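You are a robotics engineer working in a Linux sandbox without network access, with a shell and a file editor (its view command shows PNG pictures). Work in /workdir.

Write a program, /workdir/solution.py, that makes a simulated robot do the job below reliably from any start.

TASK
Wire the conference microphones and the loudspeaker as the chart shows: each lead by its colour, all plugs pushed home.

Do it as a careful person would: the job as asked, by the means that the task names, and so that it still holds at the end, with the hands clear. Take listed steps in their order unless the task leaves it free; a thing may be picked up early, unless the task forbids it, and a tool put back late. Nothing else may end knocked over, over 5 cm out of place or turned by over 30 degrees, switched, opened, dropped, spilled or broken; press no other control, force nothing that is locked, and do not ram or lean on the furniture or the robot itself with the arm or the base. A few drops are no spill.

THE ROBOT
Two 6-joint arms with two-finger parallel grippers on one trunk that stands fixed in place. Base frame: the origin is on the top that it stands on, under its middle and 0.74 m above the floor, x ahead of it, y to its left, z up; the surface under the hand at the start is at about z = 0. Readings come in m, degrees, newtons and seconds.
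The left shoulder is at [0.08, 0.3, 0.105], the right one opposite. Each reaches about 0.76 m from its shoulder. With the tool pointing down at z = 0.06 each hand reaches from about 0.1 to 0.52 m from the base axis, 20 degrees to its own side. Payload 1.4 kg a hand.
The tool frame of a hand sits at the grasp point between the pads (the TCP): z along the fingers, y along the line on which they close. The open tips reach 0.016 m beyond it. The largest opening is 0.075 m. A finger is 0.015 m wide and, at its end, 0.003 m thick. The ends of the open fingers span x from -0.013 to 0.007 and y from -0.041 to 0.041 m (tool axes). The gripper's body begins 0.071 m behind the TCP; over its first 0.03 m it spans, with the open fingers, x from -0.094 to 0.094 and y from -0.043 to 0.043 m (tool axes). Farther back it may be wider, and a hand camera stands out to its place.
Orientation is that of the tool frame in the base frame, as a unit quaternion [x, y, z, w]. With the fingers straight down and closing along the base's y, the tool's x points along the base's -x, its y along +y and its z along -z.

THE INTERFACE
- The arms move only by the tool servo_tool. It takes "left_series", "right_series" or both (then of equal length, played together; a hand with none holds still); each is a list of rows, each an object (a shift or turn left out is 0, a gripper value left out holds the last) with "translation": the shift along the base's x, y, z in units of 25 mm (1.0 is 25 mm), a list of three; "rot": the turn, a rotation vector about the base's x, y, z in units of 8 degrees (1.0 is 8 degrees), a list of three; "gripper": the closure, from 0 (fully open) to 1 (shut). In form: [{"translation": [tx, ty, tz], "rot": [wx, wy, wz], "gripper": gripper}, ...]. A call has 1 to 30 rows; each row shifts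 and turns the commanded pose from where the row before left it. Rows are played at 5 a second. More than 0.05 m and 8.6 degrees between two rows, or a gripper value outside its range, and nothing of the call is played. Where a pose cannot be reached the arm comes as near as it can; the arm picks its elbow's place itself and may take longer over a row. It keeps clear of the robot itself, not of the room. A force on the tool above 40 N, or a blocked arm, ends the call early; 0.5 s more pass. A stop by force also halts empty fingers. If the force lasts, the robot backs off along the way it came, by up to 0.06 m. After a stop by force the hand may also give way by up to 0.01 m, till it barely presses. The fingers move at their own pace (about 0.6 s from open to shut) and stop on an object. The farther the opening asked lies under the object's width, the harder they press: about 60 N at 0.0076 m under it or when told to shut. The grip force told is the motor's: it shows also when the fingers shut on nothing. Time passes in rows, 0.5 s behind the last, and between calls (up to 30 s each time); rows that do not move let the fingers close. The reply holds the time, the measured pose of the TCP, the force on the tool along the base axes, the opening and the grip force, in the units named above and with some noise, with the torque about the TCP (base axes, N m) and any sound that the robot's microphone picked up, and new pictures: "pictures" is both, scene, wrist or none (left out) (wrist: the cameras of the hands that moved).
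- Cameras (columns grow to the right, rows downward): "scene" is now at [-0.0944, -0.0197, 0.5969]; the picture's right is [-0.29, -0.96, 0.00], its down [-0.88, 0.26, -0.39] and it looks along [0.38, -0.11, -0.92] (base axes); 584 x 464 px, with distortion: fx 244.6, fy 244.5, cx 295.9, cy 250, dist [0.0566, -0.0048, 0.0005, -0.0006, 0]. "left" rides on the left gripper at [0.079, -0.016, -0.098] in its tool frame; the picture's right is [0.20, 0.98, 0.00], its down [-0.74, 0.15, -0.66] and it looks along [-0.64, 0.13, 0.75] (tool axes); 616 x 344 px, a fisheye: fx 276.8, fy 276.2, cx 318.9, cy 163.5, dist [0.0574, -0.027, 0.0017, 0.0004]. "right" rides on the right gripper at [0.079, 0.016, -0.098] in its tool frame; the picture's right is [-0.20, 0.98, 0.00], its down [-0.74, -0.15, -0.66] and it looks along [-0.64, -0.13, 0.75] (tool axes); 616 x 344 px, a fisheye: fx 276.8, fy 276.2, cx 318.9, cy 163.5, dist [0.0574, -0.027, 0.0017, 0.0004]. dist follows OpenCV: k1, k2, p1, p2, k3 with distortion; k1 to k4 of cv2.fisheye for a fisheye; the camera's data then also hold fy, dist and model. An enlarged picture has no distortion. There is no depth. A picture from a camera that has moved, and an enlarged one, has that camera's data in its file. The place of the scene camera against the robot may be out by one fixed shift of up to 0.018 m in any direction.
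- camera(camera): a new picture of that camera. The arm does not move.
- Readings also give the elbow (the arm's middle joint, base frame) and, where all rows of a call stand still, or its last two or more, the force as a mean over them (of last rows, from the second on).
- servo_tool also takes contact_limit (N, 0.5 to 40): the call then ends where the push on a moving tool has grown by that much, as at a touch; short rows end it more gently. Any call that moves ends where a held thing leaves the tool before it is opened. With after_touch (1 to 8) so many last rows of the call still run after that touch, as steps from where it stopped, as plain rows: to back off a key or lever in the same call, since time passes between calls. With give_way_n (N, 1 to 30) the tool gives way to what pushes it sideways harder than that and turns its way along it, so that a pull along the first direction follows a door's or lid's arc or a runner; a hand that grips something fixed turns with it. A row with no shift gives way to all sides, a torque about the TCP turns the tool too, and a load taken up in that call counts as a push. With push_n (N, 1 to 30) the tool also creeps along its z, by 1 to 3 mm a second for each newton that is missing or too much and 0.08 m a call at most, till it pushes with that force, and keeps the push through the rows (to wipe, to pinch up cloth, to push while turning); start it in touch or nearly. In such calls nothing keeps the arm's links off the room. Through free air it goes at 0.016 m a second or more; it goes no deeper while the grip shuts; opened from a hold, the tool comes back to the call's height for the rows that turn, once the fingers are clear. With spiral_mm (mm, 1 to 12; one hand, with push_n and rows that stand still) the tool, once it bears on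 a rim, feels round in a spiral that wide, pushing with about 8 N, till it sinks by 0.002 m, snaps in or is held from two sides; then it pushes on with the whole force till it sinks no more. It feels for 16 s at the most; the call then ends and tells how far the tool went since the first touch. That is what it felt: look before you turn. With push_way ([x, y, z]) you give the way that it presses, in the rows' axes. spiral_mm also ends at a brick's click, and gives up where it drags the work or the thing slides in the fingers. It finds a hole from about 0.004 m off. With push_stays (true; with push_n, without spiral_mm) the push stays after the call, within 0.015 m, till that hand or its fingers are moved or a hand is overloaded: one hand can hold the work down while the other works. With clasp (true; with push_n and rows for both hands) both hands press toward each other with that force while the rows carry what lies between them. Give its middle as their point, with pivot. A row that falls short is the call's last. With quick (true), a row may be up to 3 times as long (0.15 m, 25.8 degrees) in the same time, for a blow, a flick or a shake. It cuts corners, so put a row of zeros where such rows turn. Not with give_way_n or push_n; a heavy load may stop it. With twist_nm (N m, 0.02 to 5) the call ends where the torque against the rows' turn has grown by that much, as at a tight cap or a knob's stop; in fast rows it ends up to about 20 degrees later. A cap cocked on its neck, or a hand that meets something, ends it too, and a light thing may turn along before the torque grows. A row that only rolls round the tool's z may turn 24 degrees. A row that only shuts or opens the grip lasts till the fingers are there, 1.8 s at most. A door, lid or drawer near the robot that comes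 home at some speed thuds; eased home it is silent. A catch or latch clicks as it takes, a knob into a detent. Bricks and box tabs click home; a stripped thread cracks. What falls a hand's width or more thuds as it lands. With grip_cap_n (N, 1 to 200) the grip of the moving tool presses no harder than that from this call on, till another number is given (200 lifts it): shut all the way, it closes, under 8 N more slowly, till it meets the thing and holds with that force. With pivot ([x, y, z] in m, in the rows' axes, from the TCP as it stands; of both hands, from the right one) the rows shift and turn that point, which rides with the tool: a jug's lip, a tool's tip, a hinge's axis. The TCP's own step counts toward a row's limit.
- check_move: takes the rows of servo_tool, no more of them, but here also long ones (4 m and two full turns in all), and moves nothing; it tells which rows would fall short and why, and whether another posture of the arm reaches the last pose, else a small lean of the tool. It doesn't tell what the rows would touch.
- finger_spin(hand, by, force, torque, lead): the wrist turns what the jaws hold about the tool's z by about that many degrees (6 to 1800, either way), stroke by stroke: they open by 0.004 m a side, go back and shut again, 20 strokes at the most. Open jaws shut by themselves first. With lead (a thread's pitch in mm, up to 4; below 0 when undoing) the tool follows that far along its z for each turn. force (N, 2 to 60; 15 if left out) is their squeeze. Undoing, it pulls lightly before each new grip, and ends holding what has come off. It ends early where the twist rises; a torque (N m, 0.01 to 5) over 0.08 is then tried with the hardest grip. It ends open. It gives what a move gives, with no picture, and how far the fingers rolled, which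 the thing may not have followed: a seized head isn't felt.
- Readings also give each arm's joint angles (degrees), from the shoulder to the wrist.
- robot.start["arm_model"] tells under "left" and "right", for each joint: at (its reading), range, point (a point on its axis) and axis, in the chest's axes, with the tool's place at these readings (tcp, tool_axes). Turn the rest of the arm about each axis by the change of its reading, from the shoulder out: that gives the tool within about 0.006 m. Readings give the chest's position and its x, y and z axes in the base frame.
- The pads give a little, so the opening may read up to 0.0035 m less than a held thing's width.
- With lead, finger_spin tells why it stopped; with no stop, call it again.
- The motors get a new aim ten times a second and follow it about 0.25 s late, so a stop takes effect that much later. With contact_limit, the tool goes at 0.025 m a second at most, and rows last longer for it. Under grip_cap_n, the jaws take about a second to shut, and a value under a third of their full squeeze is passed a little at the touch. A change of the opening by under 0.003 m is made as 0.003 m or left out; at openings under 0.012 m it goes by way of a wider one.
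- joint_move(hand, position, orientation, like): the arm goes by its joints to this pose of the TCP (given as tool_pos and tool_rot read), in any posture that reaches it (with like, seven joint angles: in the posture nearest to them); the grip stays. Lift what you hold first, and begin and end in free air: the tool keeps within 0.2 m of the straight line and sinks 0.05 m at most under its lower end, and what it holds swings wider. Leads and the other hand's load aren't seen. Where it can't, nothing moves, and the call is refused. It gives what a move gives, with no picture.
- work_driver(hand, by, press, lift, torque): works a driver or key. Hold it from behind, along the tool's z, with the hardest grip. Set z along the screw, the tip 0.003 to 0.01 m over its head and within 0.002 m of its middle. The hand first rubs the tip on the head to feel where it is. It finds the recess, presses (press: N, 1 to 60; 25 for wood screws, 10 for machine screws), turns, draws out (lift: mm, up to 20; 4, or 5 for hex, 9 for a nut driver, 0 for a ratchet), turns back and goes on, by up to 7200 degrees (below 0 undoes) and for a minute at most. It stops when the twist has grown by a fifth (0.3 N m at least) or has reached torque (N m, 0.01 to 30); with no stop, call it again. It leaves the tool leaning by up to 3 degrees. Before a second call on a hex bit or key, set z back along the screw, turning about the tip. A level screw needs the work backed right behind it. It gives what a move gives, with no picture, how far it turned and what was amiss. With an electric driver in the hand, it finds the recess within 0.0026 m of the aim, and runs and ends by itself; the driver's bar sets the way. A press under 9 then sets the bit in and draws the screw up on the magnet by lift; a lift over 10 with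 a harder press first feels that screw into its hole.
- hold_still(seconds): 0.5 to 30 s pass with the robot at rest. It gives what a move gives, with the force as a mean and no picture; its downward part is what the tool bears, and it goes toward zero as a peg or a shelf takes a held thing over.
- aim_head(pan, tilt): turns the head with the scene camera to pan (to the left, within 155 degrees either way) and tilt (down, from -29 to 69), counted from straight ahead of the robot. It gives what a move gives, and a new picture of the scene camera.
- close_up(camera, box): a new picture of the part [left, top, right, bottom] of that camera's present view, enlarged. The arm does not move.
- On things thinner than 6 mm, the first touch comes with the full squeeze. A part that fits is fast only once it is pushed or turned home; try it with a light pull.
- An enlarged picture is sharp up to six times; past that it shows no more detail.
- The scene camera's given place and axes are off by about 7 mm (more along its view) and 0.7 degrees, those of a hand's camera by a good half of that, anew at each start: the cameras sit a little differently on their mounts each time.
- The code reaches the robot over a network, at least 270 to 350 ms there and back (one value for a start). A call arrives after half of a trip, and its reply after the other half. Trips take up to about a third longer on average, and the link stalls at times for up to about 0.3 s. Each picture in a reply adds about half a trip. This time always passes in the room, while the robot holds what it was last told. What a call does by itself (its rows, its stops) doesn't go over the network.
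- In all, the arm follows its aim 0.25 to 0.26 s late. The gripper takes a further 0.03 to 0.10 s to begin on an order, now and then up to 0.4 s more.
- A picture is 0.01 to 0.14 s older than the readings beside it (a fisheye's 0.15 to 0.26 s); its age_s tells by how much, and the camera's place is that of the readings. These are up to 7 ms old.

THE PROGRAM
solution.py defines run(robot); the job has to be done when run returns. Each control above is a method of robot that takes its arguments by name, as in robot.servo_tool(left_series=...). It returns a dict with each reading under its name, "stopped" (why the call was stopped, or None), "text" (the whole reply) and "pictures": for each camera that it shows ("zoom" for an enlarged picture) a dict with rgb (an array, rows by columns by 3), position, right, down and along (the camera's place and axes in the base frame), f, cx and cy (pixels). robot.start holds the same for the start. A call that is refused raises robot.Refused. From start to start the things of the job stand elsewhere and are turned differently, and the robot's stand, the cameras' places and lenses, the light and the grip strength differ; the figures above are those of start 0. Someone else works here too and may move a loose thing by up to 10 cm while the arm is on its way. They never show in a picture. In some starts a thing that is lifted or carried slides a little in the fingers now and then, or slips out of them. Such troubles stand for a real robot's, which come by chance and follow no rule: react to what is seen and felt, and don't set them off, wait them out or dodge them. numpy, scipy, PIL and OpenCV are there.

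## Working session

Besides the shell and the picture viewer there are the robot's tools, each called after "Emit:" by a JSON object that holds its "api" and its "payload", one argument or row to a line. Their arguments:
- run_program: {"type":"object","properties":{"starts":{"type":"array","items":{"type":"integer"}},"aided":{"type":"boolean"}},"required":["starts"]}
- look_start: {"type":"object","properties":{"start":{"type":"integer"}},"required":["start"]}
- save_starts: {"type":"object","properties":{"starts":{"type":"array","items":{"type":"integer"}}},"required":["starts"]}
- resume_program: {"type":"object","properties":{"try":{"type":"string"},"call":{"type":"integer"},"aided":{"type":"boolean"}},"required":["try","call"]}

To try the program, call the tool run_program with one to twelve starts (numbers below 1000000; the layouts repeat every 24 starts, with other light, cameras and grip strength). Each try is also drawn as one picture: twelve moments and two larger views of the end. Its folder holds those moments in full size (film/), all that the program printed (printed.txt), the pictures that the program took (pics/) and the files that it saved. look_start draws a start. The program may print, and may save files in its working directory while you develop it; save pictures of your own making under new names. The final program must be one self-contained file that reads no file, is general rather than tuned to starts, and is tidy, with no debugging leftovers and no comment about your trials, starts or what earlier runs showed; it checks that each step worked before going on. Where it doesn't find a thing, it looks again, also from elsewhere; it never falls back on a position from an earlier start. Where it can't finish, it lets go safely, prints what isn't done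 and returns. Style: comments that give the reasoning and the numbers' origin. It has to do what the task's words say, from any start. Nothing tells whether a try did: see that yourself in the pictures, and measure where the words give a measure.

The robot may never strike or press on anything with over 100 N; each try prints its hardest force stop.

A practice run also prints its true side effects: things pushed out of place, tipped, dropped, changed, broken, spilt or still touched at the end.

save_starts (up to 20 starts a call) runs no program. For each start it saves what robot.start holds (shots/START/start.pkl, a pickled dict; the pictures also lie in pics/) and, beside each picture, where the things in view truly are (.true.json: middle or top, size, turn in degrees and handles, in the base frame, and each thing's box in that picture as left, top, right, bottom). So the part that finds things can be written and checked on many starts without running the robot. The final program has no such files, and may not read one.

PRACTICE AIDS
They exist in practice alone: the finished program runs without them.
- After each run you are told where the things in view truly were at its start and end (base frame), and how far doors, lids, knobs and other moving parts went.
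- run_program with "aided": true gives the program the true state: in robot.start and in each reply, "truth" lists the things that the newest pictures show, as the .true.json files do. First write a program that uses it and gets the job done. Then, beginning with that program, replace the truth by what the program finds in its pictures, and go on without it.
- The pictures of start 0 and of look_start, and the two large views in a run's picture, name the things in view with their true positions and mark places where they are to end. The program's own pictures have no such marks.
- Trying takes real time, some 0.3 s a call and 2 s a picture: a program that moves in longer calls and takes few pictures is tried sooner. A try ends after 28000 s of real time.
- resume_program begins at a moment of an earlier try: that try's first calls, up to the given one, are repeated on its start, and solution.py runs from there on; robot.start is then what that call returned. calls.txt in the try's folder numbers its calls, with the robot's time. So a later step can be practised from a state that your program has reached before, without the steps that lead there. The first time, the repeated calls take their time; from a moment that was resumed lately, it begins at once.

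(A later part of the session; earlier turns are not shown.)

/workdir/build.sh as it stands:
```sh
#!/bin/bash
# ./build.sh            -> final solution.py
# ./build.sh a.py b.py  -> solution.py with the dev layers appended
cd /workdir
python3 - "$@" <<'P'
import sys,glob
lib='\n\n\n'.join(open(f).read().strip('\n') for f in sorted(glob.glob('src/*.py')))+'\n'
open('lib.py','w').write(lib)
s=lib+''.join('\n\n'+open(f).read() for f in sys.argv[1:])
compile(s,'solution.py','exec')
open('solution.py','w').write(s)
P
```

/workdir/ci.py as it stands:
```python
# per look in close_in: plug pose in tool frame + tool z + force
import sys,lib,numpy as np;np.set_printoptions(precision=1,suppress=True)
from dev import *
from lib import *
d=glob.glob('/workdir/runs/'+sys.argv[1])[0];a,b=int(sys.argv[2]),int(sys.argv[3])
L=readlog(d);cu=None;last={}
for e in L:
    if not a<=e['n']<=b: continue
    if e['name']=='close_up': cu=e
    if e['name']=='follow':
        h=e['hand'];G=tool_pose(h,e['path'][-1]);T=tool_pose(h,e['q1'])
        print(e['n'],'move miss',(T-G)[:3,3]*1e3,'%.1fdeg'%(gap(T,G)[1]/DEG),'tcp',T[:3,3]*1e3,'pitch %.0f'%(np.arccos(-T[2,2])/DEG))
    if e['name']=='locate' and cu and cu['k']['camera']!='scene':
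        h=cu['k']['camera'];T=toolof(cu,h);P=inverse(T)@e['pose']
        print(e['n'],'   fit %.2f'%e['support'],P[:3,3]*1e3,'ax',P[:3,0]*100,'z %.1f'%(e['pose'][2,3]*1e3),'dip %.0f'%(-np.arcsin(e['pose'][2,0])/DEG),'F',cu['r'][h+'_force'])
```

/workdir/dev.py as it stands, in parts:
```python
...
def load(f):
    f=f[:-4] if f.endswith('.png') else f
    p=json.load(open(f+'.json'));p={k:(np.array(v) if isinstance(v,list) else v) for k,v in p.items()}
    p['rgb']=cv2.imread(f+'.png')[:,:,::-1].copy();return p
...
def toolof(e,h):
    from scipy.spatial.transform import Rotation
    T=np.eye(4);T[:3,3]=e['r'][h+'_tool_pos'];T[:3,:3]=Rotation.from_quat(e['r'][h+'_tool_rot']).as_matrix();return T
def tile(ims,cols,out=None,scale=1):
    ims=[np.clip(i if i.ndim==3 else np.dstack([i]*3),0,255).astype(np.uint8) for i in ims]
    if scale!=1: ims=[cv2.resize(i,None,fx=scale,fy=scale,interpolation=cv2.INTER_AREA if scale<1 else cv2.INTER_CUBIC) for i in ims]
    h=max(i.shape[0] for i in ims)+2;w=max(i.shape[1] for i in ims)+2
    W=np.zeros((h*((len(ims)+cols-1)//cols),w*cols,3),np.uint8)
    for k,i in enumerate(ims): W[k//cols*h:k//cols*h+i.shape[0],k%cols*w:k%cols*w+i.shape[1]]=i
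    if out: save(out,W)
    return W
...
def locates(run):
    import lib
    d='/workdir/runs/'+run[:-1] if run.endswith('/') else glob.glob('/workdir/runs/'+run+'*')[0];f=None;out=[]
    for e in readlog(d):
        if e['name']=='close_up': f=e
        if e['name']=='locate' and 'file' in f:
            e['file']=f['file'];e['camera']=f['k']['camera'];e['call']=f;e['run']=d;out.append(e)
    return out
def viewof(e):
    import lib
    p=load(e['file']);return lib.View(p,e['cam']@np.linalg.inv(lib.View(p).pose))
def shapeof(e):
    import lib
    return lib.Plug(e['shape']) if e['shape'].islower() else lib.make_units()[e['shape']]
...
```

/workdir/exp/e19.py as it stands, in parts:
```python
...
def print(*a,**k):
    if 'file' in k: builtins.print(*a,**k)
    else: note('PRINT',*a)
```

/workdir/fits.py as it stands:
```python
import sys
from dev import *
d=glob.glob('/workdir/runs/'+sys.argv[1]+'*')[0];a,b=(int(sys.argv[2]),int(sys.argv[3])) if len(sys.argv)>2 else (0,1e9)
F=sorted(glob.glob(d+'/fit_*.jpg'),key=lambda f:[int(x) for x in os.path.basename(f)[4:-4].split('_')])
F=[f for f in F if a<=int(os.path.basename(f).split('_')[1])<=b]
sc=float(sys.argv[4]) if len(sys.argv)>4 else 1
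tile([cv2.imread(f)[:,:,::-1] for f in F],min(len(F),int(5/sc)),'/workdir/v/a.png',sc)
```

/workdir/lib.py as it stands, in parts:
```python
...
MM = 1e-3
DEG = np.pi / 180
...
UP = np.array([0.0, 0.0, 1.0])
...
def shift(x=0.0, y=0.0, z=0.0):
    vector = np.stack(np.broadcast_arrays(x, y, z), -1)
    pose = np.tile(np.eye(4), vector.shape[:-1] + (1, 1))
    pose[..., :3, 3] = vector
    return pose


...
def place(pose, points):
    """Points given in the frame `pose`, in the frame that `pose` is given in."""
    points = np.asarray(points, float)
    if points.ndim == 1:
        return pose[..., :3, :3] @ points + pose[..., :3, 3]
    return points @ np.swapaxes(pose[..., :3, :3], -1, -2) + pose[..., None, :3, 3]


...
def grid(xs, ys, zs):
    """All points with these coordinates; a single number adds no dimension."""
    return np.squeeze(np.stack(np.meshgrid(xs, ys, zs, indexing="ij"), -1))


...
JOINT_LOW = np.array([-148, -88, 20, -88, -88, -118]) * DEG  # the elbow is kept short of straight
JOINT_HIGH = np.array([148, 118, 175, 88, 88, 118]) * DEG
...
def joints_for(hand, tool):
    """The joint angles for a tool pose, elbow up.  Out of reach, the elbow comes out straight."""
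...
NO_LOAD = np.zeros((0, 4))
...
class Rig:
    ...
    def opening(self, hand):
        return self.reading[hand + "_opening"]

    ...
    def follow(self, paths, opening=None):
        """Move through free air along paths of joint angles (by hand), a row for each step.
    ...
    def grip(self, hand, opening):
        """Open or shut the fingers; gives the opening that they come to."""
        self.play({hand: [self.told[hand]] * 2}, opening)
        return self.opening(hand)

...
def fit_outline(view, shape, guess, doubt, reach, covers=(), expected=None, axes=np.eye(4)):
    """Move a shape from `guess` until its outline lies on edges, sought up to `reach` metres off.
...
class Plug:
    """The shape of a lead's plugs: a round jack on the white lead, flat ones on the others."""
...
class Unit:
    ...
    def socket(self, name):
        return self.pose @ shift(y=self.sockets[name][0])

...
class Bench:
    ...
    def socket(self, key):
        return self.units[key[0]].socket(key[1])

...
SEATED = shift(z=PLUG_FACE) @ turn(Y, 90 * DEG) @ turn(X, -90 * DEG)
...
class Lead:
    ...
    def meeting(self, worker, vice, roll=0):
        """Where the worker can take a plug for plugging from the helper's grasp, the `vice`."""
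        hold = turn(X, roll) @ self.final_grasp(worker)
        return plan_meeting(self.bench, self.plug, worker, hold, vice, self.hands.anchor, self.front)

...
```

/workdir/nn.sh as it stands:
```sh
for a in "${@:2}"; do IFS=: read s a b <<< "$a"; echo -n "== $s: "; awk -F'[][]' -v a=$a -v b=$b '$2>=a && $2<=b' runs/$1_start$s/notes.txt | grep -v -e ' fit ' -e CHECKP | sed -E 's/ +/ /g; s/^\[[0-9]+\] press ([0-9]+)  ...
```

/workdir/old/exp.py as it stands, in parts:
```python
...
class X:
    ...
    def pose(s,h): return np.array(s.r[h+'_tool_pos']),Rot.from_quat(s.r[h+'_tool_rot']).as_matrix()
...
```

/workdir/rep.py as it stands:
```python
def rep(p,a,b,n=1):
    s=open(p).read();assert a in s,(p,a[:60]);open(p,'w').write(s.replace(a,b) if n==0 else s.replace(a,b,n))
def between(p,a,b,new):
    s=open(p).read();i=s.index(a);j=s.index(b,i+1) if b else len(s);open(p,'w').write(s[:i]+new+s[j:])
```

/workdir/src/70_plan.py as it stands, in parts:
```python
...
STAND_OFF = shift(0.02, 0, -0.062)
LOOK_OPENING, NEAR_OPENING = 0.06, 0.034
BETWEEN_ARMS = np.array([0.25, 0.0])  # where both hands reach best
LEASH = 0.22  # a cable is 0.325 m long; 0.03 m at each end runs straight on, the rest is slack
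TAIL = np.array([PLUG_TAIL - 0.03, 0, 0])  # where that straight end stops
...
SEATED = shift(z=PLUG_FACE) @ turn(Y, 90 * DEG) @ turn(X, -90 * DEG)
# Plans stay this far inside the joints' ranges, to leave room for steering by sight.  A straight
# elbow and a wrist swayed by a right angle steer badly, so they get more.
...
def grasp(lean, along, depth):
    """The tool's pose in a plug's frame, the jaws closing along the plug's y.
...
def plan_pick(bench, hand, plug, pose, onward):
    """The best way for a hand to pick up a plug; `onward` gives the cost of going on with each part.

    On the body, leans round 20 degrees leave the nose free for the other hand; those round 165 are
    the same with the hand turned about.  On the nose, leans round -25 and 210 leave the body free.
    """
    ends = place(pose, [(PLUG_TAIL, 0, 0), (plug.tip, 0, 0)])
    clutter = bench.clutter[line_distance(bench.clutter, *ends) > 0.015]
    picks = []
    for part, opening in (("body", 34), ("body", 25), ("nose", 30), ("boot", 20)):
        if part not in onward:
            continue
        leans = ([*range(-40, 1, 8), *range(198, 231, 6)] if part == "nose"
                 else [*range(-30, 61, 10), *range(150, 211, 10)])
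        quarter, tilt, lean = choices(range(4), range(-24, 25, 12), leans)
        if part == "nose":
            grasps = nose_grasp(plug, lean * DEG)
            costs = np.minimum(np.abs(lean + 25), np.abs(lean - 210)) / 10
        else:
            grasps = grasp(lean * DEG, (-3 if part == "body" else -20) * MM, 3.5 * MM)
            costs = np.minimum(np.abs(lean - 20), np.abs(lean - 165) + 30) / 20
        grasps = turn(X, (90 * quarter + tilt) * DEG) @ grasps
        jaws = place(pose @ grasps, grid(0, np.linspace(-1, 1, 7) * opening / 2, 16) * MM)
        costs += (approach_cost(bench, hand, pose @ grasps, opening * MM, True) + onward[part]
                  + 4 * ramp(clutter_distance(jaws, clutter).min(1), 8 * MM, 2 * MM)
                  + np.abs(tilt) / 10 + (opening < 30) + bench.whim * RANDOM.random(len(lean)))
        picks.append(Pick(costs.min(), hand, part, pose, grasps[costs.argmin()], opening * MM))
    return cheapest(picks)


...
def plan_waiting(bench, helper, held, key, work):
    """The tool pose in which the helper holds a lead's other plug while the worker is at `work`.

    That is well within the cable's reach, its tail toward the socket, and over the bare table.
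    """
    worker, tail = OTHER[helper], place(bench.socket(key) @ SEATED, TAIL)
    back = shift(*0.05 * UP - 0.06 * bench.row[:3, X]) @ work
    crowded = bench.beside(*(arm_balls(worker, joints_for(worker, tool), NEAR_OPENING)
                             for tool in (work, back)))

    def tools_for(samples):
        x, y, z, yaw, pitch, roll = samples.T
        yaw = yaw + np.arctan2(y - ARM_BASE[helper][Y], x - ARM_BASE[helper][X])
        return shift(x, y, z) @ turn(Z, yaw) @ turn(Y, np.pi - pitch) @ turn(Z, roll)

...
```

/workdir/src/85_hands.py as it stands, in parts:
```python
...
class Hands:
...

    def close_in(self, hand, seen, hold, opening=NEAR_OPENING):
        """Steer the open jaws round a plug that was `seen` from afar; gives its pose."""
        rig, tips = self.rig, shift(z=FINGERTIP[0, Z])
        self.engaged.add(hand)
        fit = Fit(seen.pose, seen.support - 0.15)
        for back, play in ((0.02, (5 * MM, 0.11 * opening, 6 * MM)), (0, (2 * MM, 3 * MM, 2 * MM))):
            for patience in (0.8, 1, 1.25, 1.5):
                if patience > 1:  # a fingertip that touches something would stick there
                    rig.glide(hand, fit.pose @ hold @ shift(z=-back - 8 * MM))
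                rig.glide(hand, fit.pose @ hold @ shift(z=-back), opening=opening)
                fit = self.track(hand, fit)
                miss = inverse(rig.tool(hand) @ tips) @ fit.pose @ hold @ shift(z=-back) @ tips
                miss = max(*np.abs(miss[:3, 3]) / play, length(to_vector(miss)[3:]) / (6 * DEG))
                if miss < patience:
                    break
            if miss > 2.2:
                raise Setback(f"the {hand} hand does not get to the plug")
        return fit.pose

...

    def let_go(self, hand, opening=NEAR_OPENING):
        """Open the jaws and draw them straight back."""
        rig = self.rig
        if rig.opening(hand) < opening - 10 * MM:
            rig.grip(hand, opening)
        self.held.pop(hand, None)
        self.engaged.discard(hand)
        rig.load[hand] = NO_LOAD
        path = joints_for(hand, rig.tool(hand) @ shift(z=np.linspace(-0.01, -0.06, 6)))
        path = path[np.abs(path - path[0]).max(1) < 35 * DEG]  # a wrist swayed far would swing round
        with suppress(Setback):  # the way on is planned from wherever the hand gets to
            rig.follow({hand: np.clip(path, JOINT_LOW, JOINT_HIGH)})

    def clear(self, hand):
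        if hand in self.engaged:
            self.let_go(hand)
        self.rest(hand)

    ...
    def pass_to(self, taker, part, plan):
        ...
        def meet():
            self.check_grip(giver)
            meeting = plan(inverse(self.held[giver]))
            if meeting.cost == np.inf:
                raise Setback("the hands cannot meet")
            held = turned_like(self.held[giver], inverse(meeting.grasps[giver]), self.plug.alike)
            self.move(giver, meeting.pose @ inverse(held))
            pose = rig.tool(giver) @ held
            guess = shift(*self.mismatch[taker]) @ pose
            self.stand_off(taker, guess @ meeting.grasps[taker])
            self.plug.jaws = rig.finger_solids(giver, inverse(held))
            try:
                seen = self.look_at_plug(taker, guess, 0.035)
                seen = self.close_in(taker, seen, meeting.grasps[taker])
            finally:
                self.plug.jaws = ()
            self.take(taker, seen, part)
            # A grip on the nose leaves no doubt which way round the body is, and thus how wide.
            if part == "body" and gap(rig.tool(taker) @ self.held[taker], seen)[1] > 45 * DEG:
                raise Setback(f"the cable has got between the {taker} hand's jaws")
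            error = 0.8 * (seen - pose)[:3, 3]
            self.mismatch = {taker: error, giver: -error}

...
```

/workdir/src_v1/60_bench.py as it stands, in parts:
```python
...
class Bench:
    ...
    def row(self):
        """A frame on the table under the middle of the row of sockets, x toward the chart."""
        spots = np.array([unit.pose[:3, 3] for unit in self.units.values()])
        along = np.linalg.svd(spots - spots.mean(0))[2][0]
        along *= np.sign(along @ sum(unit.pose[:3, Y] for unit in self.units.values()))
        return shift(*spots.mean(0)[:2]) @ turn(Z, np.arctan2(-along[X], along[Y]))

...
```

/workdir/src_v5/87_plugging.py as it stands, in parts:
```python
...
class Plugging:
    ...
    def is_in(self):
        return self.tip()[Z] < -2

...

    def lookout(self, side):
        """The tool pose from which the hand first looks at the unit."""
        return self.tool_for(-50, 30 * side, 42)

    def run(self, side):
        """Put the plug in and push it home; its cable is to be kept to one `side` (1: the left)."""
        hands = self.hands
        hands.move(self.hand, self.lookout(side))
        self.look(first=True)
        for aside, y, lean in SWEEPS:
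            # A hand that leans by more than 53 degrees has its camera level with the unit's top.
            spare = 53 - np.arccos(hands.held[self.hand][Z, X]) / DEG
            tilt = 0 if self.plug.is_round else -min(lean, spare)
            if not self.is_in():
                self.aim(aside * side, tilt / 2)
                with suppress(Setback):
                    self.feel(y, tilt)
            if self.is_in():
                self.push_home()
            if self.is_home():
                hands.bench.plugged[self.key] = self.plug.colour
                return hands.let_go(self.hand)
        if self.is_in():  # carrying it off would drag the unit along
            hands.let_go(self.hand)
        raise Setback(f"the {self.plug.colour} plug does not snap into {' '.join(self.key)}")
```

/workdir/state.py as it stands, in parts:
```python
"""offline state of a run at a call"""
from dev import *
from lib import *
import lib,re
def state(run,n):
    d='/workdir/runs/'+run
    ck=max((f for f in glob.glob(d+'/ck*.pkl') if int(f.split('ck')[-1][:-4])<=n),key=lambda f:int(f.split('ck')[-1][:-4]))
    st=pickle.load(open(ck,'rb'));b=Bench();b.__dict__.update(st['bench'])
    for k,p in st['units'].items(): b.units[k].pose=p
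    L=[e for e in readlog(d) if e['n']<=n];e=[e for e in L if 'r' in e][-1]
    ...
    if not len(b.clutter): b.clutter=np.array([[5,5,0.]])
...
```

View /workdir/v/a.png

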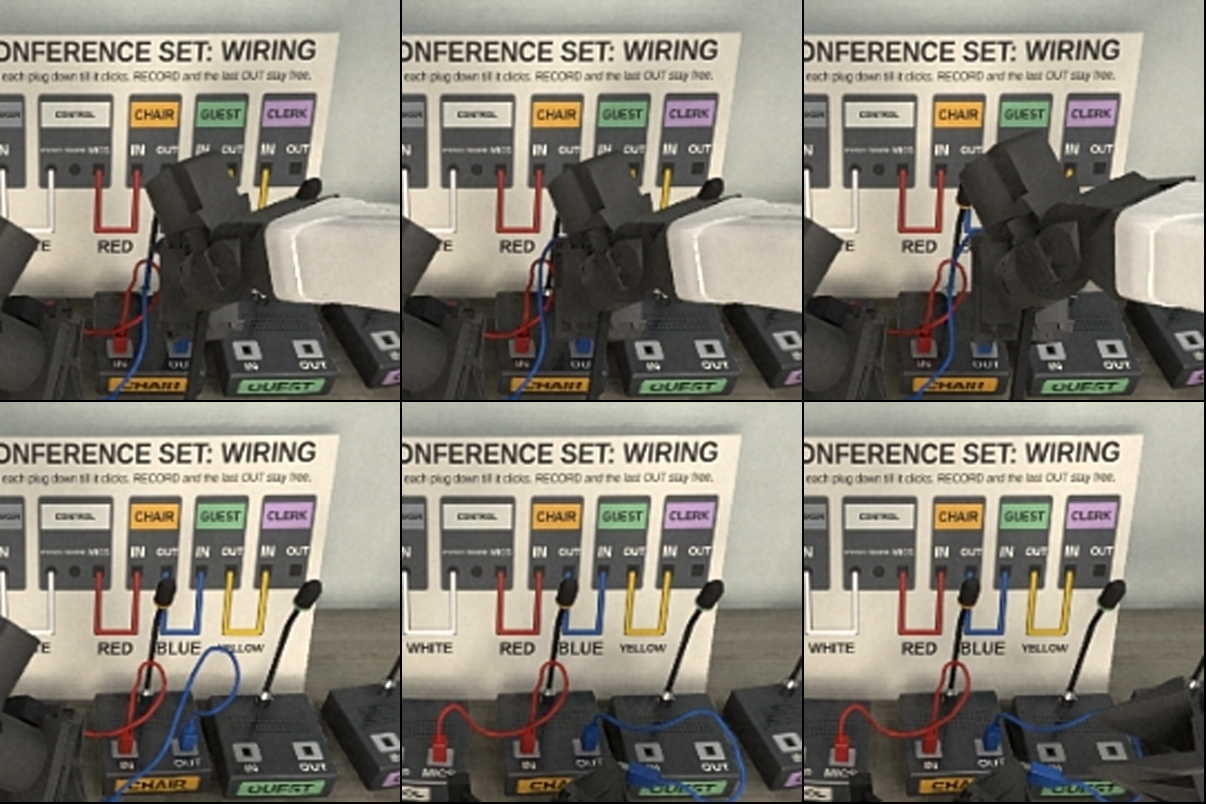

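```bash
cd /workdir && ./build.sh && cat > t54.py <<'EOF'
# height of seated plugs in the last reviews of each run
import sys,re
from state import *
for d in sorted(glob.glob('/workdir/runs/'+sys.argv[1]+'*')):
    run=os.path.basename(d);E=[e for e in locates(run+'/') if e['by'] in('review',) ]
    out=[]
    for e in E:
        cks=sorted(int(f.split('ck')[-1][:-4]) for f in glob.glob(d+'/ck*.pkl'));nx=[c for c in cks if c>=e['n']]
        st=pickle.load(open(d+'/ck%d.pkl'%(nx[0] if nx else cks[-1]),'rb'));pl=st['bench']['plugged'] if nx else st['job']['wiring']
        if e['support']<.5: continue
        u=shapeof(e);u.pose=e['pose'];v=None
        for key,c in pl.items():
            if key[0]!=u.name: continue
            v=v or viewof(e);S=u.socket(key[1])@SEATED
            f=fit_outline(v,Plug(c),S,(0.3,1,5,1,1,1),4*MM,axes=u.pose)
            out.append((key,c[0],(f.pose-S)[2,3]*1e3,f.support))
    print(run[9:],' '.join('%s%s:'%(k[0][:2],k[1][0])+','.join('%.1f'%o[2]+('?' if o[3]<.5 else '') for o in out if o[0]==k)[-12:] for k in dict.fromkeys(o[0] for o in out)))
EOF
python3 t54.py 037
```

```text
120 COM:.5,-0.5,-0.6 CHI:.1,-1.1,-1.2 CHO:1.7,1.8,1.7 GUI:.7,-0.8,-0.9 SPI:0.2 COS:0.5
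121 COM:.5,-0.5,-0.4 CHI:.6,-0.6,-0.7 SPI:,1.1,1.1,1.2 COS:,0.3,0.5,0.4 GUO:.3,-0.3,-0.3 CLI:,0.2,0.3,0.2 CHO:1.4? GUI:0.9?
122 COM:.7,-0.7,-0.8 CHI:.7,-0.7,-0.7 CHO:.8,-0.8,-0.9 GUI:.6,-0.6,-0.7 SPI:1.6,1.2 COS:1.0,0.9 GUO:-0.3 CLI:0.1
123 COM:.3,-0.0,-0.0 CHI:.6,-0.7,-0.6 SPI:1.2,1.3 COS:0.3,0.2 GUO:-0.0 CLI:-0.5
125 COM:.7,-0.7,-0.7 CHI:.6,-0.6,-0.6 CHO:.1,-1.1,-1.0 GUI:0.0,0.0,-0.6 SPI:0.8,0.8 COS:0.5,0.4 GUO:-0.6 CLI:-0.2
127 COM:.2,-0.4,-0.4 CHI:.1,-0.2,-0.1 CHO:.7,-0.8,-0.7 GUI:.7,-0.9,-0.7 SPI:4.2,4.4 COS:0.3,0.3 GUO:1.5 CLI:-0.2
128 COM:.1,-0.5,-0.5 CHI:.6,-0.6,-0.6 CHO:,0.2,0.2,0.3 GUI:.8,-0.7,-0.9 SPI:0.8,0.8 COS:0.4,0.5 GUO:0.5 CLI:0.8
129 COM:.2,-0.4,-0.4 CHI:.7,-0.6,-0.6 CHO:.5,-0.5,-0.5 GUI:.6,-0.6,-0.6 SPI:4.0,3.7 COS:0.5,0.6 GUO:-0.4 CLI:-0.1
131 COM:.6,-0.7,-0.7 CHI:,0.4,0.3,0.3 CHO:.8,-0.8,-0.9 GUI:.6,-0.6,-0.7 SPI:2.2,1.1,1.8 COS:3.9,1.6,0.6 GUO:-0.3 CLI:-0.3
135 COM:.7,-0.7,-0.7 CHI:.6,-0.5,-0.4 CHO:.9,-0.8,-0.7 GUI:.8,-1.0,-0.9 SPI:0.9,1.0 COS:-0.3,-0.4 GUO:-0.6
140 GUO:,0.3,0.3,0.3 CLI:,0.0,0.2,0.1 CHO:.8,-1.2,-1.1 GUI:.9,-0.6,-0.7 COM:1.0,0.9 CHI:-0.7,-0.8
143 
```

```bash
cd /workdir && cat > p.py <<'EOF'
from rep import *
between('src/85_hands.py','    def let_go','    def clear','''    def let_go(self, hand, way=None):
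        """Open the jaws and draw them away, along the fingers unless another `way` is given."""
        rig = self.rig
        if rig.opening(hand) < NEAR_OPENING - 10 * MM:
            rig.grip(hand, NEAR_OPENING)
        self.held.pop(hand, None)
        self.engaged.discard(hand)
        rig.load[hand] = NO_LOAD
        tool = rig.tool(hand)
        way = -0.06 * tool[:3, Z] if way is None else way
        path = joints_for(hand, shift(*np.outer(way, np.arange(1, 7) / 6)) @ tool)
        path = path[np.abs(path - path[0]).max(1) < 35 * DEG]  # a wrist swayed far would swing round
        with suppress(Setback):  # the way on is planned from wherever the hand gets to
            rig.follow({hand: np.clip(path, JOINT_LOW, JOINT_HIGH)})

''')
rep('src/70_plan.py','''# Plans stay this far''','''# A hand leaves a plug that is in nearly level.  Rising, it would catch the arch of the cable.
RETREAT = np.array([-0.1, 0, 0.015])
# Plans stay this far''')
rep('src/70_plan.py','''    back = shift(*0.05 * UP - 0.06 * bench.row[:3, X]) @ work''','''    back = shift(*bench.socket(key)[:3, :3] @ RETREAT) @ work''')
rep('src/87_plugging.py','''                return hands.let_go(self.hand)
        if self.is_in():  # carrying it off would drag the unit along
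            hands.let_go(self.hand)''','''                return self.let_go()
        if self.is_in():  # carrying it off would drag the unit along
            self.let_go()''')
rep('src/87_plugging.py','''    def lookout(self''','''    def let_go(self):
        self.hands.let_go(self.hand, self.unit.pose[:3, :3] @ RETREAT)

    def lookout(self''')
EOF
python3 p.py; grep -n "let_go(" src/*.py; ./nn.sh 037 121:214:232 128:340:359 123:245:257; python3 - <<'EOF'
import sys;sys.path.insert(0,'/workdir')
from dev import *
ims=[]
for s,a,b in((121,222,232),(128,345,359),(123,248,257)):
    F=sorted(glob.glob('/workdir/runs/037_start%d/fit_*.jpg'%s),key=lambda f:int(f.split('_')[-1][:-4]));D={}
    for f in F:
        n=int(f.split('_')[-2])
        if a<=n<=b: D[n]=f
    L=[cv2.imread(f)[:,:,::-1] for f in D.values()][-5:];ims+=L+[0*L[0]]*(5-len(L))
tile(ims,5,'/workdir/v/a.png',.85)
EOF
```

```text
src/85_hands.py:205:    def let_go(self, hand, way=None):
src/85_hands.py:222:            self.let_go(hand)
src/85_hands.py:231:        self.let_go(hand)
src/85_hands.py:289:        self.let_go(giver)
src/87_plugging.py:118:    def let_go(self):
src/87_plugging.py:119:        self.hands.let_go(self.hand, self.unit.pose[:3, :3] @ RETREAT)
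src/87_plugging.py:142:                return self.let_go()
src/87_plugging.py:144:            self.let_go()
== 121: [215] take left body 13.3 [-2.9 0. 12.8] lean -0 [216] pass_to right nose t=358 [221] RETRY meet the right camera does not show the white pl [221] let_go right t=374 [227] RETRY meet the right camera does not show the white pl [232] RETRY meet the right camera does not show the white pl [232] SETBACK the right camera does not show the white plug 
== 128: [340] take left body 13.4 [-3.4 0.8 13. ] lean 0 [341] pass_to right nose t=790 [346] RETRY meet the right camera does not show the white pl [346] let_go right t=806 [352] RETRY meet the right camera does not show the white pl [359] RETRY meet the right camera does not show the white pl [359] SETBACK the right camera does not show the white plug 
== 123: [245] CONNECT blue t=575 [246] loose [308 -154 7](-88,6,0) [265 -108 7](171,-3,4) [246] pick left nose cost 10.6 lean -150 t=575 [257] SETBACK the left camera does not show the blue plug 
```

View /workdir/v/a.png

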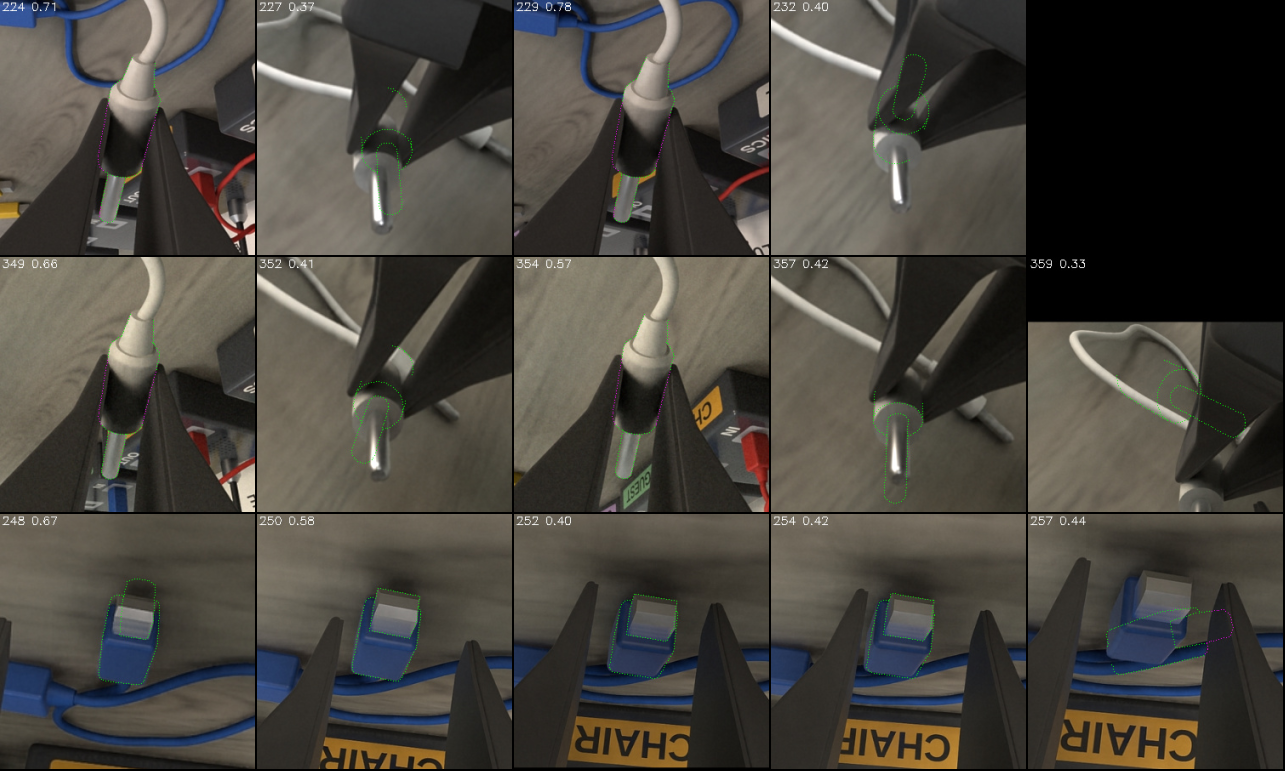

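```bash
cd /workdir && cat > t55.py <<'EOF'
import glob,re,collections,sys
for f in sorted(glob.glob('runs/'+sys.argv[1]+'*/notes.txt')):
    c='?';lean=None;on=False
    for l in open(f):
        t=l.split()
        if len(t)<2: continue
        if t[1]=='CONNECT': c=t[2]
        if c!='white': continue
        if t[1]=='pick': lean=t[7] if t[3]=='body' else None
        if t[1]=='pass_to' and t[3]=='nose' and lean: on=True;F={}
        if on and t[1]=='fit': F[t[0]]=max(F.get(t[0],0),float(t[2]))
        if on and t[1] in('take','RETRY'): print(f[5:-10],lean,list(F.values()),t[1]);on=False
EOF
python3 t55.py '03[5-7]'; ./nn.sh 037 135:466:500 | cut -c1-1500
```

```text
035_start12 20 [0.88, 0.47, 0.42, 0.44, 0.44, 0.41, 0.68, 0.56] take
035_start20 20 [0.68, 0.71, 0.72, 0.77, 0.66, 0.71] take
035_start7 20 [0.51, 0.39, 0.54, 0.57, 0.67, 0.74, 0.71, 0.7, 0.7, 0.68] take
037_start120 20 [0.64, 0.75, 0.73, 0.69] take
037_start120 20 [0.71, 0.62, 0.76, 0.75] take
037_start121 0 [0.44, 0.33] RETRY
037_start121 20 [0.67, 0.65, 0.68, 0.68] take
037_start122 30 [0.73, 0.67, 0.78, 0.8] take
037_start123 20 [0.71, 0.72, 0.7, 0.59, 0.7] take
037_start125 10 [0.67, 0.62, 0.67, 0.68] take
037_start127 20 [0.75, 0.8, 0.77, 0.77] take
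037_start128 0 [0.44, 0.35] RETRY
037_start128 20 [0.71, 0.71, 0.76] take
037_start129 20 [0.69, 0.75, 0.77, 0.76, 0.77] take
037_start131 10 [0.73, 0.7, 0.71] take
037_start135 20 [0.73, 0.7, 0.7] take
037_start140 20 [] RETRY
== 135: [466] tip [-56.3 -3.5 31.7] axis [-2.1 -3.5] [469] tip [1. 3.8 3.7] axis [2.5 0.5] [471] tip [0.8 1.1 -1. ] axis [2.9 0. ] [473] tip [6.2 -1. 3.5] axis [4.1 -0.1] [475] tip [9.4 -2.1 0.4] axis [9.4 -0.2] [477] tip [-6.8 -1.3 0.1] axis [-1.7 -0.3] [481] tip [-4.5 -5. 12.4] axis [0.6 -0.2] [481] NOT HOME ('GUEST', 'OUT') t=1089 [484] tip [7.9 -0.8 12.4] axis [2.5 -0. ] [486] tip [6.6 -1.4 5.2] axis [2.9 -0.1] [488] tip [8.2 -0. 0.1] axis [5.1 -0.4] [490] tip [-0.3 0.3 -2.7] axis [-0.7 0.2] p20:69.7 p20:67.6 p20:67.8 [495] EXTRA None {'heard': 'snap'} p20:65.7 [496] HOME ('GUEST', 'OUT') t=1119 [496] let_go right t=1119 [499] pass_to right body t=1127 
```

```bash
cd /workdir && python3 ci.py 037_start135 499 522 | cut -c1-110; python3 fits.py 037_start135 499 552 .6
```

```text
499 move miss [0.4 0.6 4.1] 1.3deg tcp [ 280.4 -299.4  334.1] pitch 51
500 move miss [ 0.4 -0.6 -1.8] 1.0deg tcp [ 335.5 -183.6  120.2] pitch 86
501 move miss [ 4.   0.1 -0. ] 0.9deg tcp [ 314.9 -264.6  167.2] pitch 59
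502    fit 0.97 [-28.3   1.1  69.8] ax [68.6  6.3 72.5] z 106.6 dip -12 F [0.5, 0.5, -1.5]
503 move miss [1.8 0.7 1.5] 0.4deg tcp [ 324.8 -247.8  121.8] pitch 63
504    fit 0.93 [-1.9  0.1 29.4] ax [61.3 -0.7 79. ] z 106.7 dip -11 F [-0.2, -0.8, -0.9]
505 move miss [0.1 0.9 2.7] 0.3deg tcp [ 332.1 -232.   114.2] pitch 62
506    fit 0.85 [-0.9 -0.4 11. ] ax [63.5 -0.9 77.2] z 108.2 dip -11 F [0.4, -1.3, -0.9]
509 move miss [ 1.6 -0.2 -3.1] 0.4deg tcp [ 303.7 -133.6  121.9] pitch 86
510 move miss [ 0.1 -2.3  3.4] 0.4deg tcp [280.1 297.7 333.4] pitch 50
511 move miss [ 2.6 -1.5  1.1] 1.0deg tcp [ 311.4 -139.2  137.2] pitch 62
512 move miss [-2.  -0.8 -3.1] 1.0deg tcp [310.4 -28.1 132.4] pitch 79
513    fit 0.58 [-19.2   8.  110. ] ax [-14.6 -13.9 -97.9] z 131.1 dip -18 F [0.8, -0.1, -1.8]
513    fit 0.57 [-23.6   7.9 108.9] ax [  3.1 -13.3 -99.1] z 135.6 dip -8 F [0.8, -0.1, -1.8]
513    fit 0.60 [-19.8   8.1 111.2] ax [-19.8 -13.5 -97.1] z 131.5 dip -21 F [0.8, -0.1, -1.8]
514 move miss [ 0.6  1.1 -1.8] 0.6deg tcp [306.7 -87.3 145.9] pitch 72
515    fit 0.46 [ 0.9 -0.9 40.7] ax [ -6.4   1.5 -99.8] z 132.4 dip -22 F [-1.0, 0.4, -1.2]
515    fit 0.47 [ 4.1 -1.5 34. ] ax [ -3.   -1.  -99.9] z 131.4 dip -19 F [-1.0, 0.4, -1.2]
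515    fit 0.52 [ 3.3 -1.3 36. ] ax [ -4.9  -0.1 -99.9] z 131.6 dip -20 F [-1.0, 0.4, -1.2]
516 move miss [ 1.  -0.2  6. ] 1.0deg tcp [304.4 -75.1 158.6] pitch 69
517    fit 0.57 [ 5.3 -2.6 54.1] ax [   0.5   -2.8 -100. ] z 134.1 dip -20 F [0.2, 0.0, 0.1]
517    fit 0.55 [ 6.5 -2.7 55.3] ax [ 14.9  -1.8 -98.9] z 132.6 dip -12 F [0.2, 0.0, 0.1]
518 move miss [ 0.7  1.2 -0.6] 0.2deg tcp [299.9 -64.1 155.1] pitch 70
519 move miss [-0.1 -0.2 -3.7] 0.5deg tcp [300.9 -72.8 149.3] pitch 69
520    fit 0.39 [-4.1  1.4 52.6] ax [   1.4    0.4 -100. ] z 134.9 dip -20 F [0.2, 0.1, -2.3]
520    fit 0.44 [-2.6  0.9 52.6] ax [ 14.8   2.7 -98.9] z 133.4 dip -13 F [0.2, 0.1, -2.3]
520    fit 0.51 [-4.9  0.8 57.9] ax [ 14.5   6.4 -98.7] z 133.7 dip -13 F [0.2, 0.1, -2.3]
520    fit 0.51 [-4.5  0.8 56.9] ax [ 14.3   6.1 -98.8] z 133.6 dip -13 F [0.2, 0.1, -2.3]
521 move miss [ 0.4  0.6 -0.2] 0.3deg tcp [305.4 -65.3 147.7] pitch 77
522 move miss [ 0.6 -0.4  0.1] 0.3deg tcp [306.8 -74.  146.2] pitch 77
```

View /workdir/v/a.png

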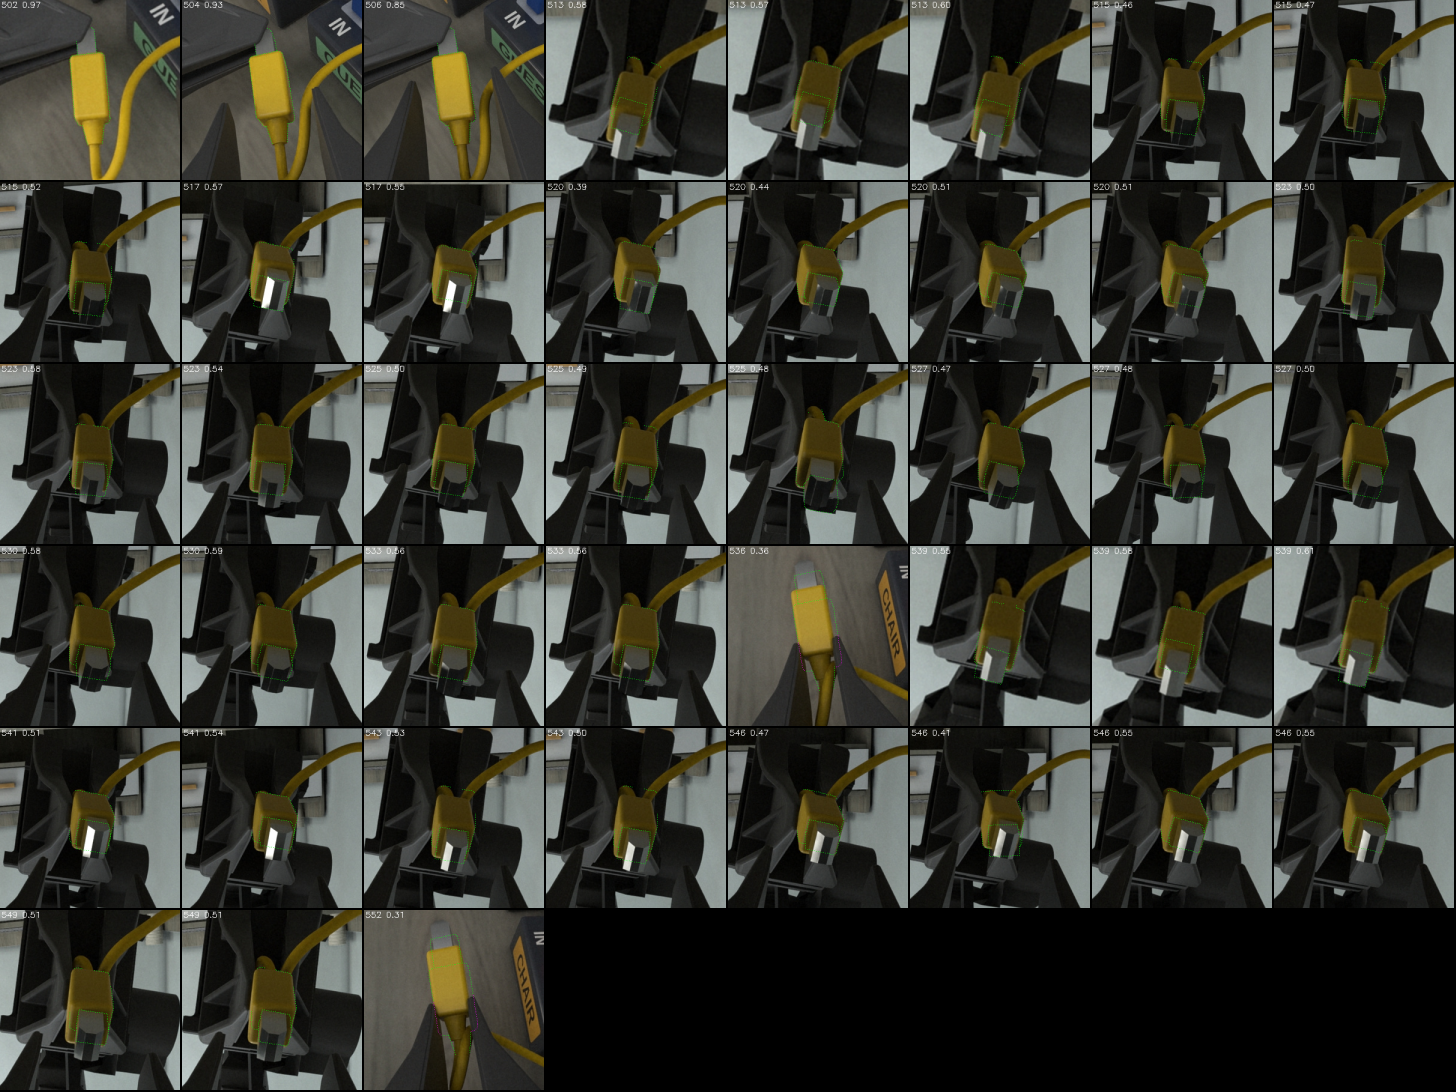

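```bash
cd /workdir && cat > p.py <<'EOF'
from rep import *
rep('src/85_hands.py','''                seen = self.close_in(taker, seen, meeting.grasps[taker])''','''                seen = self.close_in(taker, seen, meeting.grasps[taker], SNUG_OPENING)''')
rep('src/85_hands.py','''def close_in(self, hand, seen, hold, opening=NEAR_OPENING)''','''def close_in(self, hand, seen, hold, opening)''')
rep('src/70_plan.py','''LOOK_OPENING, NEAR_OPENING = 0.06, 0.034
''','''LOOK_OPENING, NEAR_OPENING = 0.06, 0.034
SNUG_OPENING = 0.027  # leaves a cable that doubles back beside its plug outside the jaws
''')
rep('src/70_plan.py','''            grasps = grasp(lean * DEG, (-3 if part == "body" else -20) * MM, 3.5 * MM)
''','''            along = -20 if part == "boot" else -6 if plug.is_round else -3  # white must show well
            grasps = grasp(lean * DEG, along * MM, 3.5 * MM)
''')
rep('src/70_plan.py','''            costs = np.minimum(np.abs(lean - 20), np.abs(lean - 165) + 30) / 20
''','''            costs = (np.minimum(np.abs(lean - 20), np.abs(lean - 165) + 30) / 20
                     + 2 * plug.is_round * (lean < 10))
''')
EOF
python3 p.py; ./nn.sh 037 125:305:314 127:100:110 129:98:106 131:533:548 135:385:394 120:616:626; grep -h -o "\[[0-9]*\] EXTRA stopped.*N (" runs/037*/notes.txt | sed 's/EXTRA.*at//' | tr '\n' ' '; python3 ci.py 037_start127 104 109| cut -c1-110;python3 ci.py 037_start131 538 544| cut -c1-110
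```

```text
== 125: [306] tip [5.6 -1.3 8.8] axis [4.3 -0.2] [308] tip [5.3 -0.7 -0.1] axis [8.7 0.4] [310] tip [-0.4 0.2 -3.5] axis [-1.4 0. ] [312]  force on the tool passed its limit at 40 N (the readi [313] HOME ('GUEST', 'IN') t=663 [313] let_go right t=663 
== 127: [100] loose [143 58 8](-118,3,-8) [100] pick right nose cost 1.1 lean -156 t=238 [109]  force on the tool passed its limit at 40 N (the readi [109] SETBACK far stopped in row 4 (right hand): the force o [110] let_go right t=258 
== 129: [98] tip [6. -1.1 2.9] axis [3.7 0.7] [100] tip [6.7 -0.6 0.1] axis [9.2 0.6] [102] tip [-1. -0.2 -3.3] axis [-1.6 -0.2] [104]  force on the tool passed its limit at 40 N (the readi [105] HOME ('CHAIR', 'IN') t=216 [105] let_go left t=216 
== 131: [544]  force on the tool passed its limit at 40 N (the readi [544] SETBACK far stopped in row 3 (left hand): the force on [545] let_go left t=1278 [548] lay_out right t=1286 [548] SETBACK far there is no place to lay the lead out 
== 135: [385] tip [6.7 0.1 4.7] axis [-0.2 0.1] [387] tip [5.2 0.1 0.8] axis [-0.2 -0.2] [389] tip [-2.6 -0.3 -8.3] axis [-0.3 -0.2] [391]  arm was blocked; the commanded pose is now the measur [392] HOME ('SPEAKER', 'IN') t=903 [392] let_go left t=903 
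== 120: [616] tip [8.4 1.4 9.1] axis [0.6 0.4] [618] tip [7. 3. 0.6] axis [-0. -0.5] [620] tip [-0.5 -0. -7.7] axis [-0.5 -0.4] p20:70.7 [623]  arm was blocked; the commanded pose is now the measur [624] EXTRA None {'heard': 'snap'} p20:57.9 [625] HOME ('SPEAKER', 'IN') t=1397 [625] let_go left t=1397 
[480]  57 N ( [312]  40 N ( [109]  40 N ( [104]  40 N ( [544]  40 N ( [176]  155 N ( [178]  170 N ( [304]  40 N ( [412]  42 N ( [414]  40 N ( 104    fit 0.85 [-51.5  -3.6  88.2] ax [ 81.2   0.2 -58.4] z 17.8 dip 6 F [0.0, 0.8, -0.1]
104    fit 0.57 [-43.6  -2.3  79.5] ax [ 82.2  -3.9 -56.9] z 19.3 dip 7 F [0.0, 0.8, -0.1]
104    fit 0.57 [-44.6  -2.5  80.9] ax [ 82.2  -4.3 -56.8] z 18.9 dip 8 F [0.0, 0.8, -0.1]
104    fit 0.60 [-52.2  -3.7  89.4] ax [ 86.9  -5.3 -49.2] z 17.4 dip 13 F [0.0, 0.8, -0.1]
105 move miss [ 0.9 -1.5 -1. ] 0.2deg tcp [138.   12.6  37.7] pitch 45
106    fit 0.85 [-21.2   4.7  48.9] ax [ 80.9  -0.2 -58.7] z 18.3 dip 6 F [1.3, 1.2, -1.4]
107 move miss [ 0.1 -2.1 -1.8] 0.5deg tcp [134.2  12.4  37.4] pitch 45
108    fit 0.89 [-24.4   1.2  49. ] ax [ 81.6  -0.  -57.9] z 18.4 dip 6 F [0.8, -0.3, -1.6]
109 move miss [-0.3 -3.6  0.9] 0.7deg tcp [136.4  25.1  26.1] pitch 45
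538    fit 0.76 [-23.4   1.7  44. ] ax [ 90.8   0.7 -41.8] z 6.2 dip 17 F [-1.1, 1.8, -0.3]
539 move miss [ 1.1 -1.8  6.7] 1.0deg tcp [280.5 -78.3  13.9] pitch 45
540    fit 0.79 [-21.   -2.7  27.8] ax [ 90.9   0.4 -41.8] z 7.3 dip 17 F [-0.2, -0.3, 1.4]
541 move miss [ 2.2 -1.6  5.5] 0.8deg tcp [282.  -77.9  13.7] pitch 45
542    fit 0.79 [-21.1  -2.8  27.9] ax [ 90.9   0.4 -41.7] z 7.0 dip 17 F [-1.2, 1.5, 3.8]
543 move miss [-0.1 -3.   0.2] 0.9deg tcp [280.4 -73.4  13.9] pitch 45
544 move miss [ 1.  -3.4  6.2] 0.9deg tcp [282.3 -79.4  14.2] pitch 45
```

```bash
cd /workdir && sed -n 73,146p src/10_arm.py; cat > t56.py <<'EOF'
# at each nose pick: lowest hand-body corner over the plug's underside
import sys,re
from dev import *
from lib import *
C=grid([-.094,.094],[-.02,.02],[-.071]).reshape(-1,3)
R=[]
for d in sorted(glob.glob('/workdir/runs/'+sys.argv[1]+'*')):
    run=os.path.basename(d);E=locates(run+'/');on=None
    for l in open(d+'/notes.txt'):
        t=l.split()
        if len(t)<2: continue
        if t[1]=='pick': on=t
        if on and t[1] in('take','SETBACK'):
            n=int(t[0][1:-1]);e=[e for e in E if e['n']<=n and e['camera']==on[2]][-1];T=toolof(e['call'],on[2])
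            floor=place(e['pose'],shapeof(e).corners)[:,2].min()
            R.append((round((place(T,C)[:,2].min()-floor)*1e3),round(np.degrees(np.arccos(-T[2,2]))),run[9:],n,n-int(on[0][1:-1]),t[1][0]));on=None
print(*sorted(R)[:24],sep='\n')
EOF
./build.sh; python3 t56.py 037
```

```text
# The arm's bulk as balls (x, y, z, radius in mm) by link: the hand from the robot's description,
# the rest as measured in the head camera's pictures.
ARM_BALLS = {
    0: [(0, 0, 0, 60)],
    1: [(0, 0, z, 48) for z in (60, 130, 200, 264)],
    2: [(-35, 0, 60, 48), (-30, 0, 110, 42), (-20, 0, 160, 40), (-10, 0, 210, 40)],
    3: [(0, 0, 0, 46), (35, 0, -35, 36), (38, 0, -74, 38)],
}
HAND_BALLS = np.array([(-44, 0, -166, 38), (-44, 0, -125, 36), (87, 0, -107, 32), (50, 0, -115, 16),
                       (15, 0, -120, 18), (-85, -20, -72, 20), (-85, 20, -72, 20)]
                      + [(x, y, -88, 22) for x in (-76, -44, -12) for y in (-25, 25)]) * MM
# A finger is a wedge; y counts outward from its pad.  Its edge on the camera's side runs along the
# tool's z, the other slants back at 45 degrees.
FINGER_BALLS = np.array([(3, 1.5, 14, 2), (-4, 1.5, 14, 2), (2, 2.5, 7, 3), (-9, 2.5, 7, 3),
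                         (1, 4, -3, 4.5), (-17, 4, -3, 4.5), (0, 5, -16, 6), (-14, 5, -16, 6),
                         (-28, 5, -16, 6), (-4, 6, -34, 10), (-38, 6, -32, 10), (-8, 9, -56, 14),
                         (-48, 9, -50, 14), (-66, 10, -66, 14)]) * MM
FINGER_CORNERS = np.array([(x, y, z) for xs, ys, z in (((-5, 5), (0, 3), 16),
                                                       ((-80, 7), (0, 24), -71))
                           for x in xs for y in ys]) * MM
NO_LOAD = np.zeros((0, 4))


def fingers(points, opening):
    """Points on one finger, as they lie on each of the two in the tool frame."""
    return [(points[:, :3] + [0, opening / 2, 0]) * [1, side, 1] for side in (1, -1)]


def hand_balls(opening, load=NO_LOAD):
    """The centres (in the tool frame) and radii of the balls for a hand and what it holds."""
    balls = np.vstack([HAND_BALLS, load] + [np.c_[finger, FINGER_BALLS[:, 3]]
                                            for finger in fingers(FINGER_BALLS, opening)])
    return balls[:, :3], balls[:, 3]


def arm_balls(hand, q, opening, load=NO_LOAD):
    """The same for a whole arm, in the base frame."""
    frames = links(hand, q)
    groups = [(frames[link], np.array(balls)[:, :3] * MM, np.array(balls)[:, 3] * MM)
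              for link, balls in ARM_BALLS.items()] + [(frames[-1], *hand_balls(opening, load))]
    return (np.concatenate([place(frame, centres) for frame, centres, _ in groups], -2),
            np.concatenate([radii for _, _, radii in groups]))


def line_distance(points, start, end):
    """How far points lie from the stretch between two others."""
    start, way = start[..., None, :], (end - start)[..., None, :]
    share = np.clip(((points - start) * way).sum(-1) / (way ** 2).sum(-1), 0, 1)
    return length(points - start - share[..., None] * way)


def line_clearance(tool, start, end):
    """How far a gripper's body and its camera keep from the stretch between two points."""
    return (line_distance(place(tool, HAND_BALLS[:, :3]), start, end) - HAND_BALLS[:, 3]).min(-1)


def foot_clearance(hand, tool):
    """The robot keeps a hand 0.075 m from the axis of its own arm's foot."""
    return line_clearance(tool, ARM_BASE[hand] * [1, 1, 0], ARM_BASE[hand]) - 0.075


def ball_clearance(balls, others):
    """The narrowest gap between two sets of balls."""
    (a, a_radii), (b, b_radii) = balls, others
    square = ((a ** 2).sum(-1)[..., :, None] + (b ** 2).sum(-1)[..., None, :]
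              - 2 * a @ np.swapaxes(b, -1, -2))
    return (np.sqrt(np.abs(square)) - a_radii[..., :, None] - b_radii[..., None, :]).min((-1, -2))


def box_distance(points, pose, half):
    """How far points lie outside a box (below 0: inside)."""
    beyond = np.abs(place(inverse(pose), points)) - half
    return length(np.maximum(beyond, 0)) + np.minimum(beyond.max(-1), 0)
(-3, 39, '143', 203, 6, 'S')
(-2, 40, '143', 124, 2, 'S')
(4, 42, '123', 547, 12, 't')
(4, 45, '131', 544, 12, 'S')
(6, 42, '140', 90, 9, 't')
(7, 42, '128', 235, 9, 't')
(8, 40, '127', 483, 13, 't')
(8, 41, '123', 81, 11, 't')
(9, 40, '135', 95, 14, 't')
(10, 40, '120', 84, 7, 't')
(10, 41, '121', 432, 9, 't')
(12, 39, '120', 323, 9, 't')
(15, 38, '128', 107, 9, 't')
(15, 45, '127', 109, 9, 'S')
(17, 37, '122', 337, 12, 't')
(18, 37, '125', 229, 17, 't')
(19, 35, '129', 425, 11, 't')
(21, 35, '131', 574, 17, 't')
(23, 34, '127', 364, 14, 't')
(23, 34, '140', 190, 16, 't')
(24, 33, '125', 388, 15, 't')
(25, 33, '129', 197, 7, 't')
(26, 35, '135', 463, 9, 't')
(28, 32, '131', 339, 11, 't')
```

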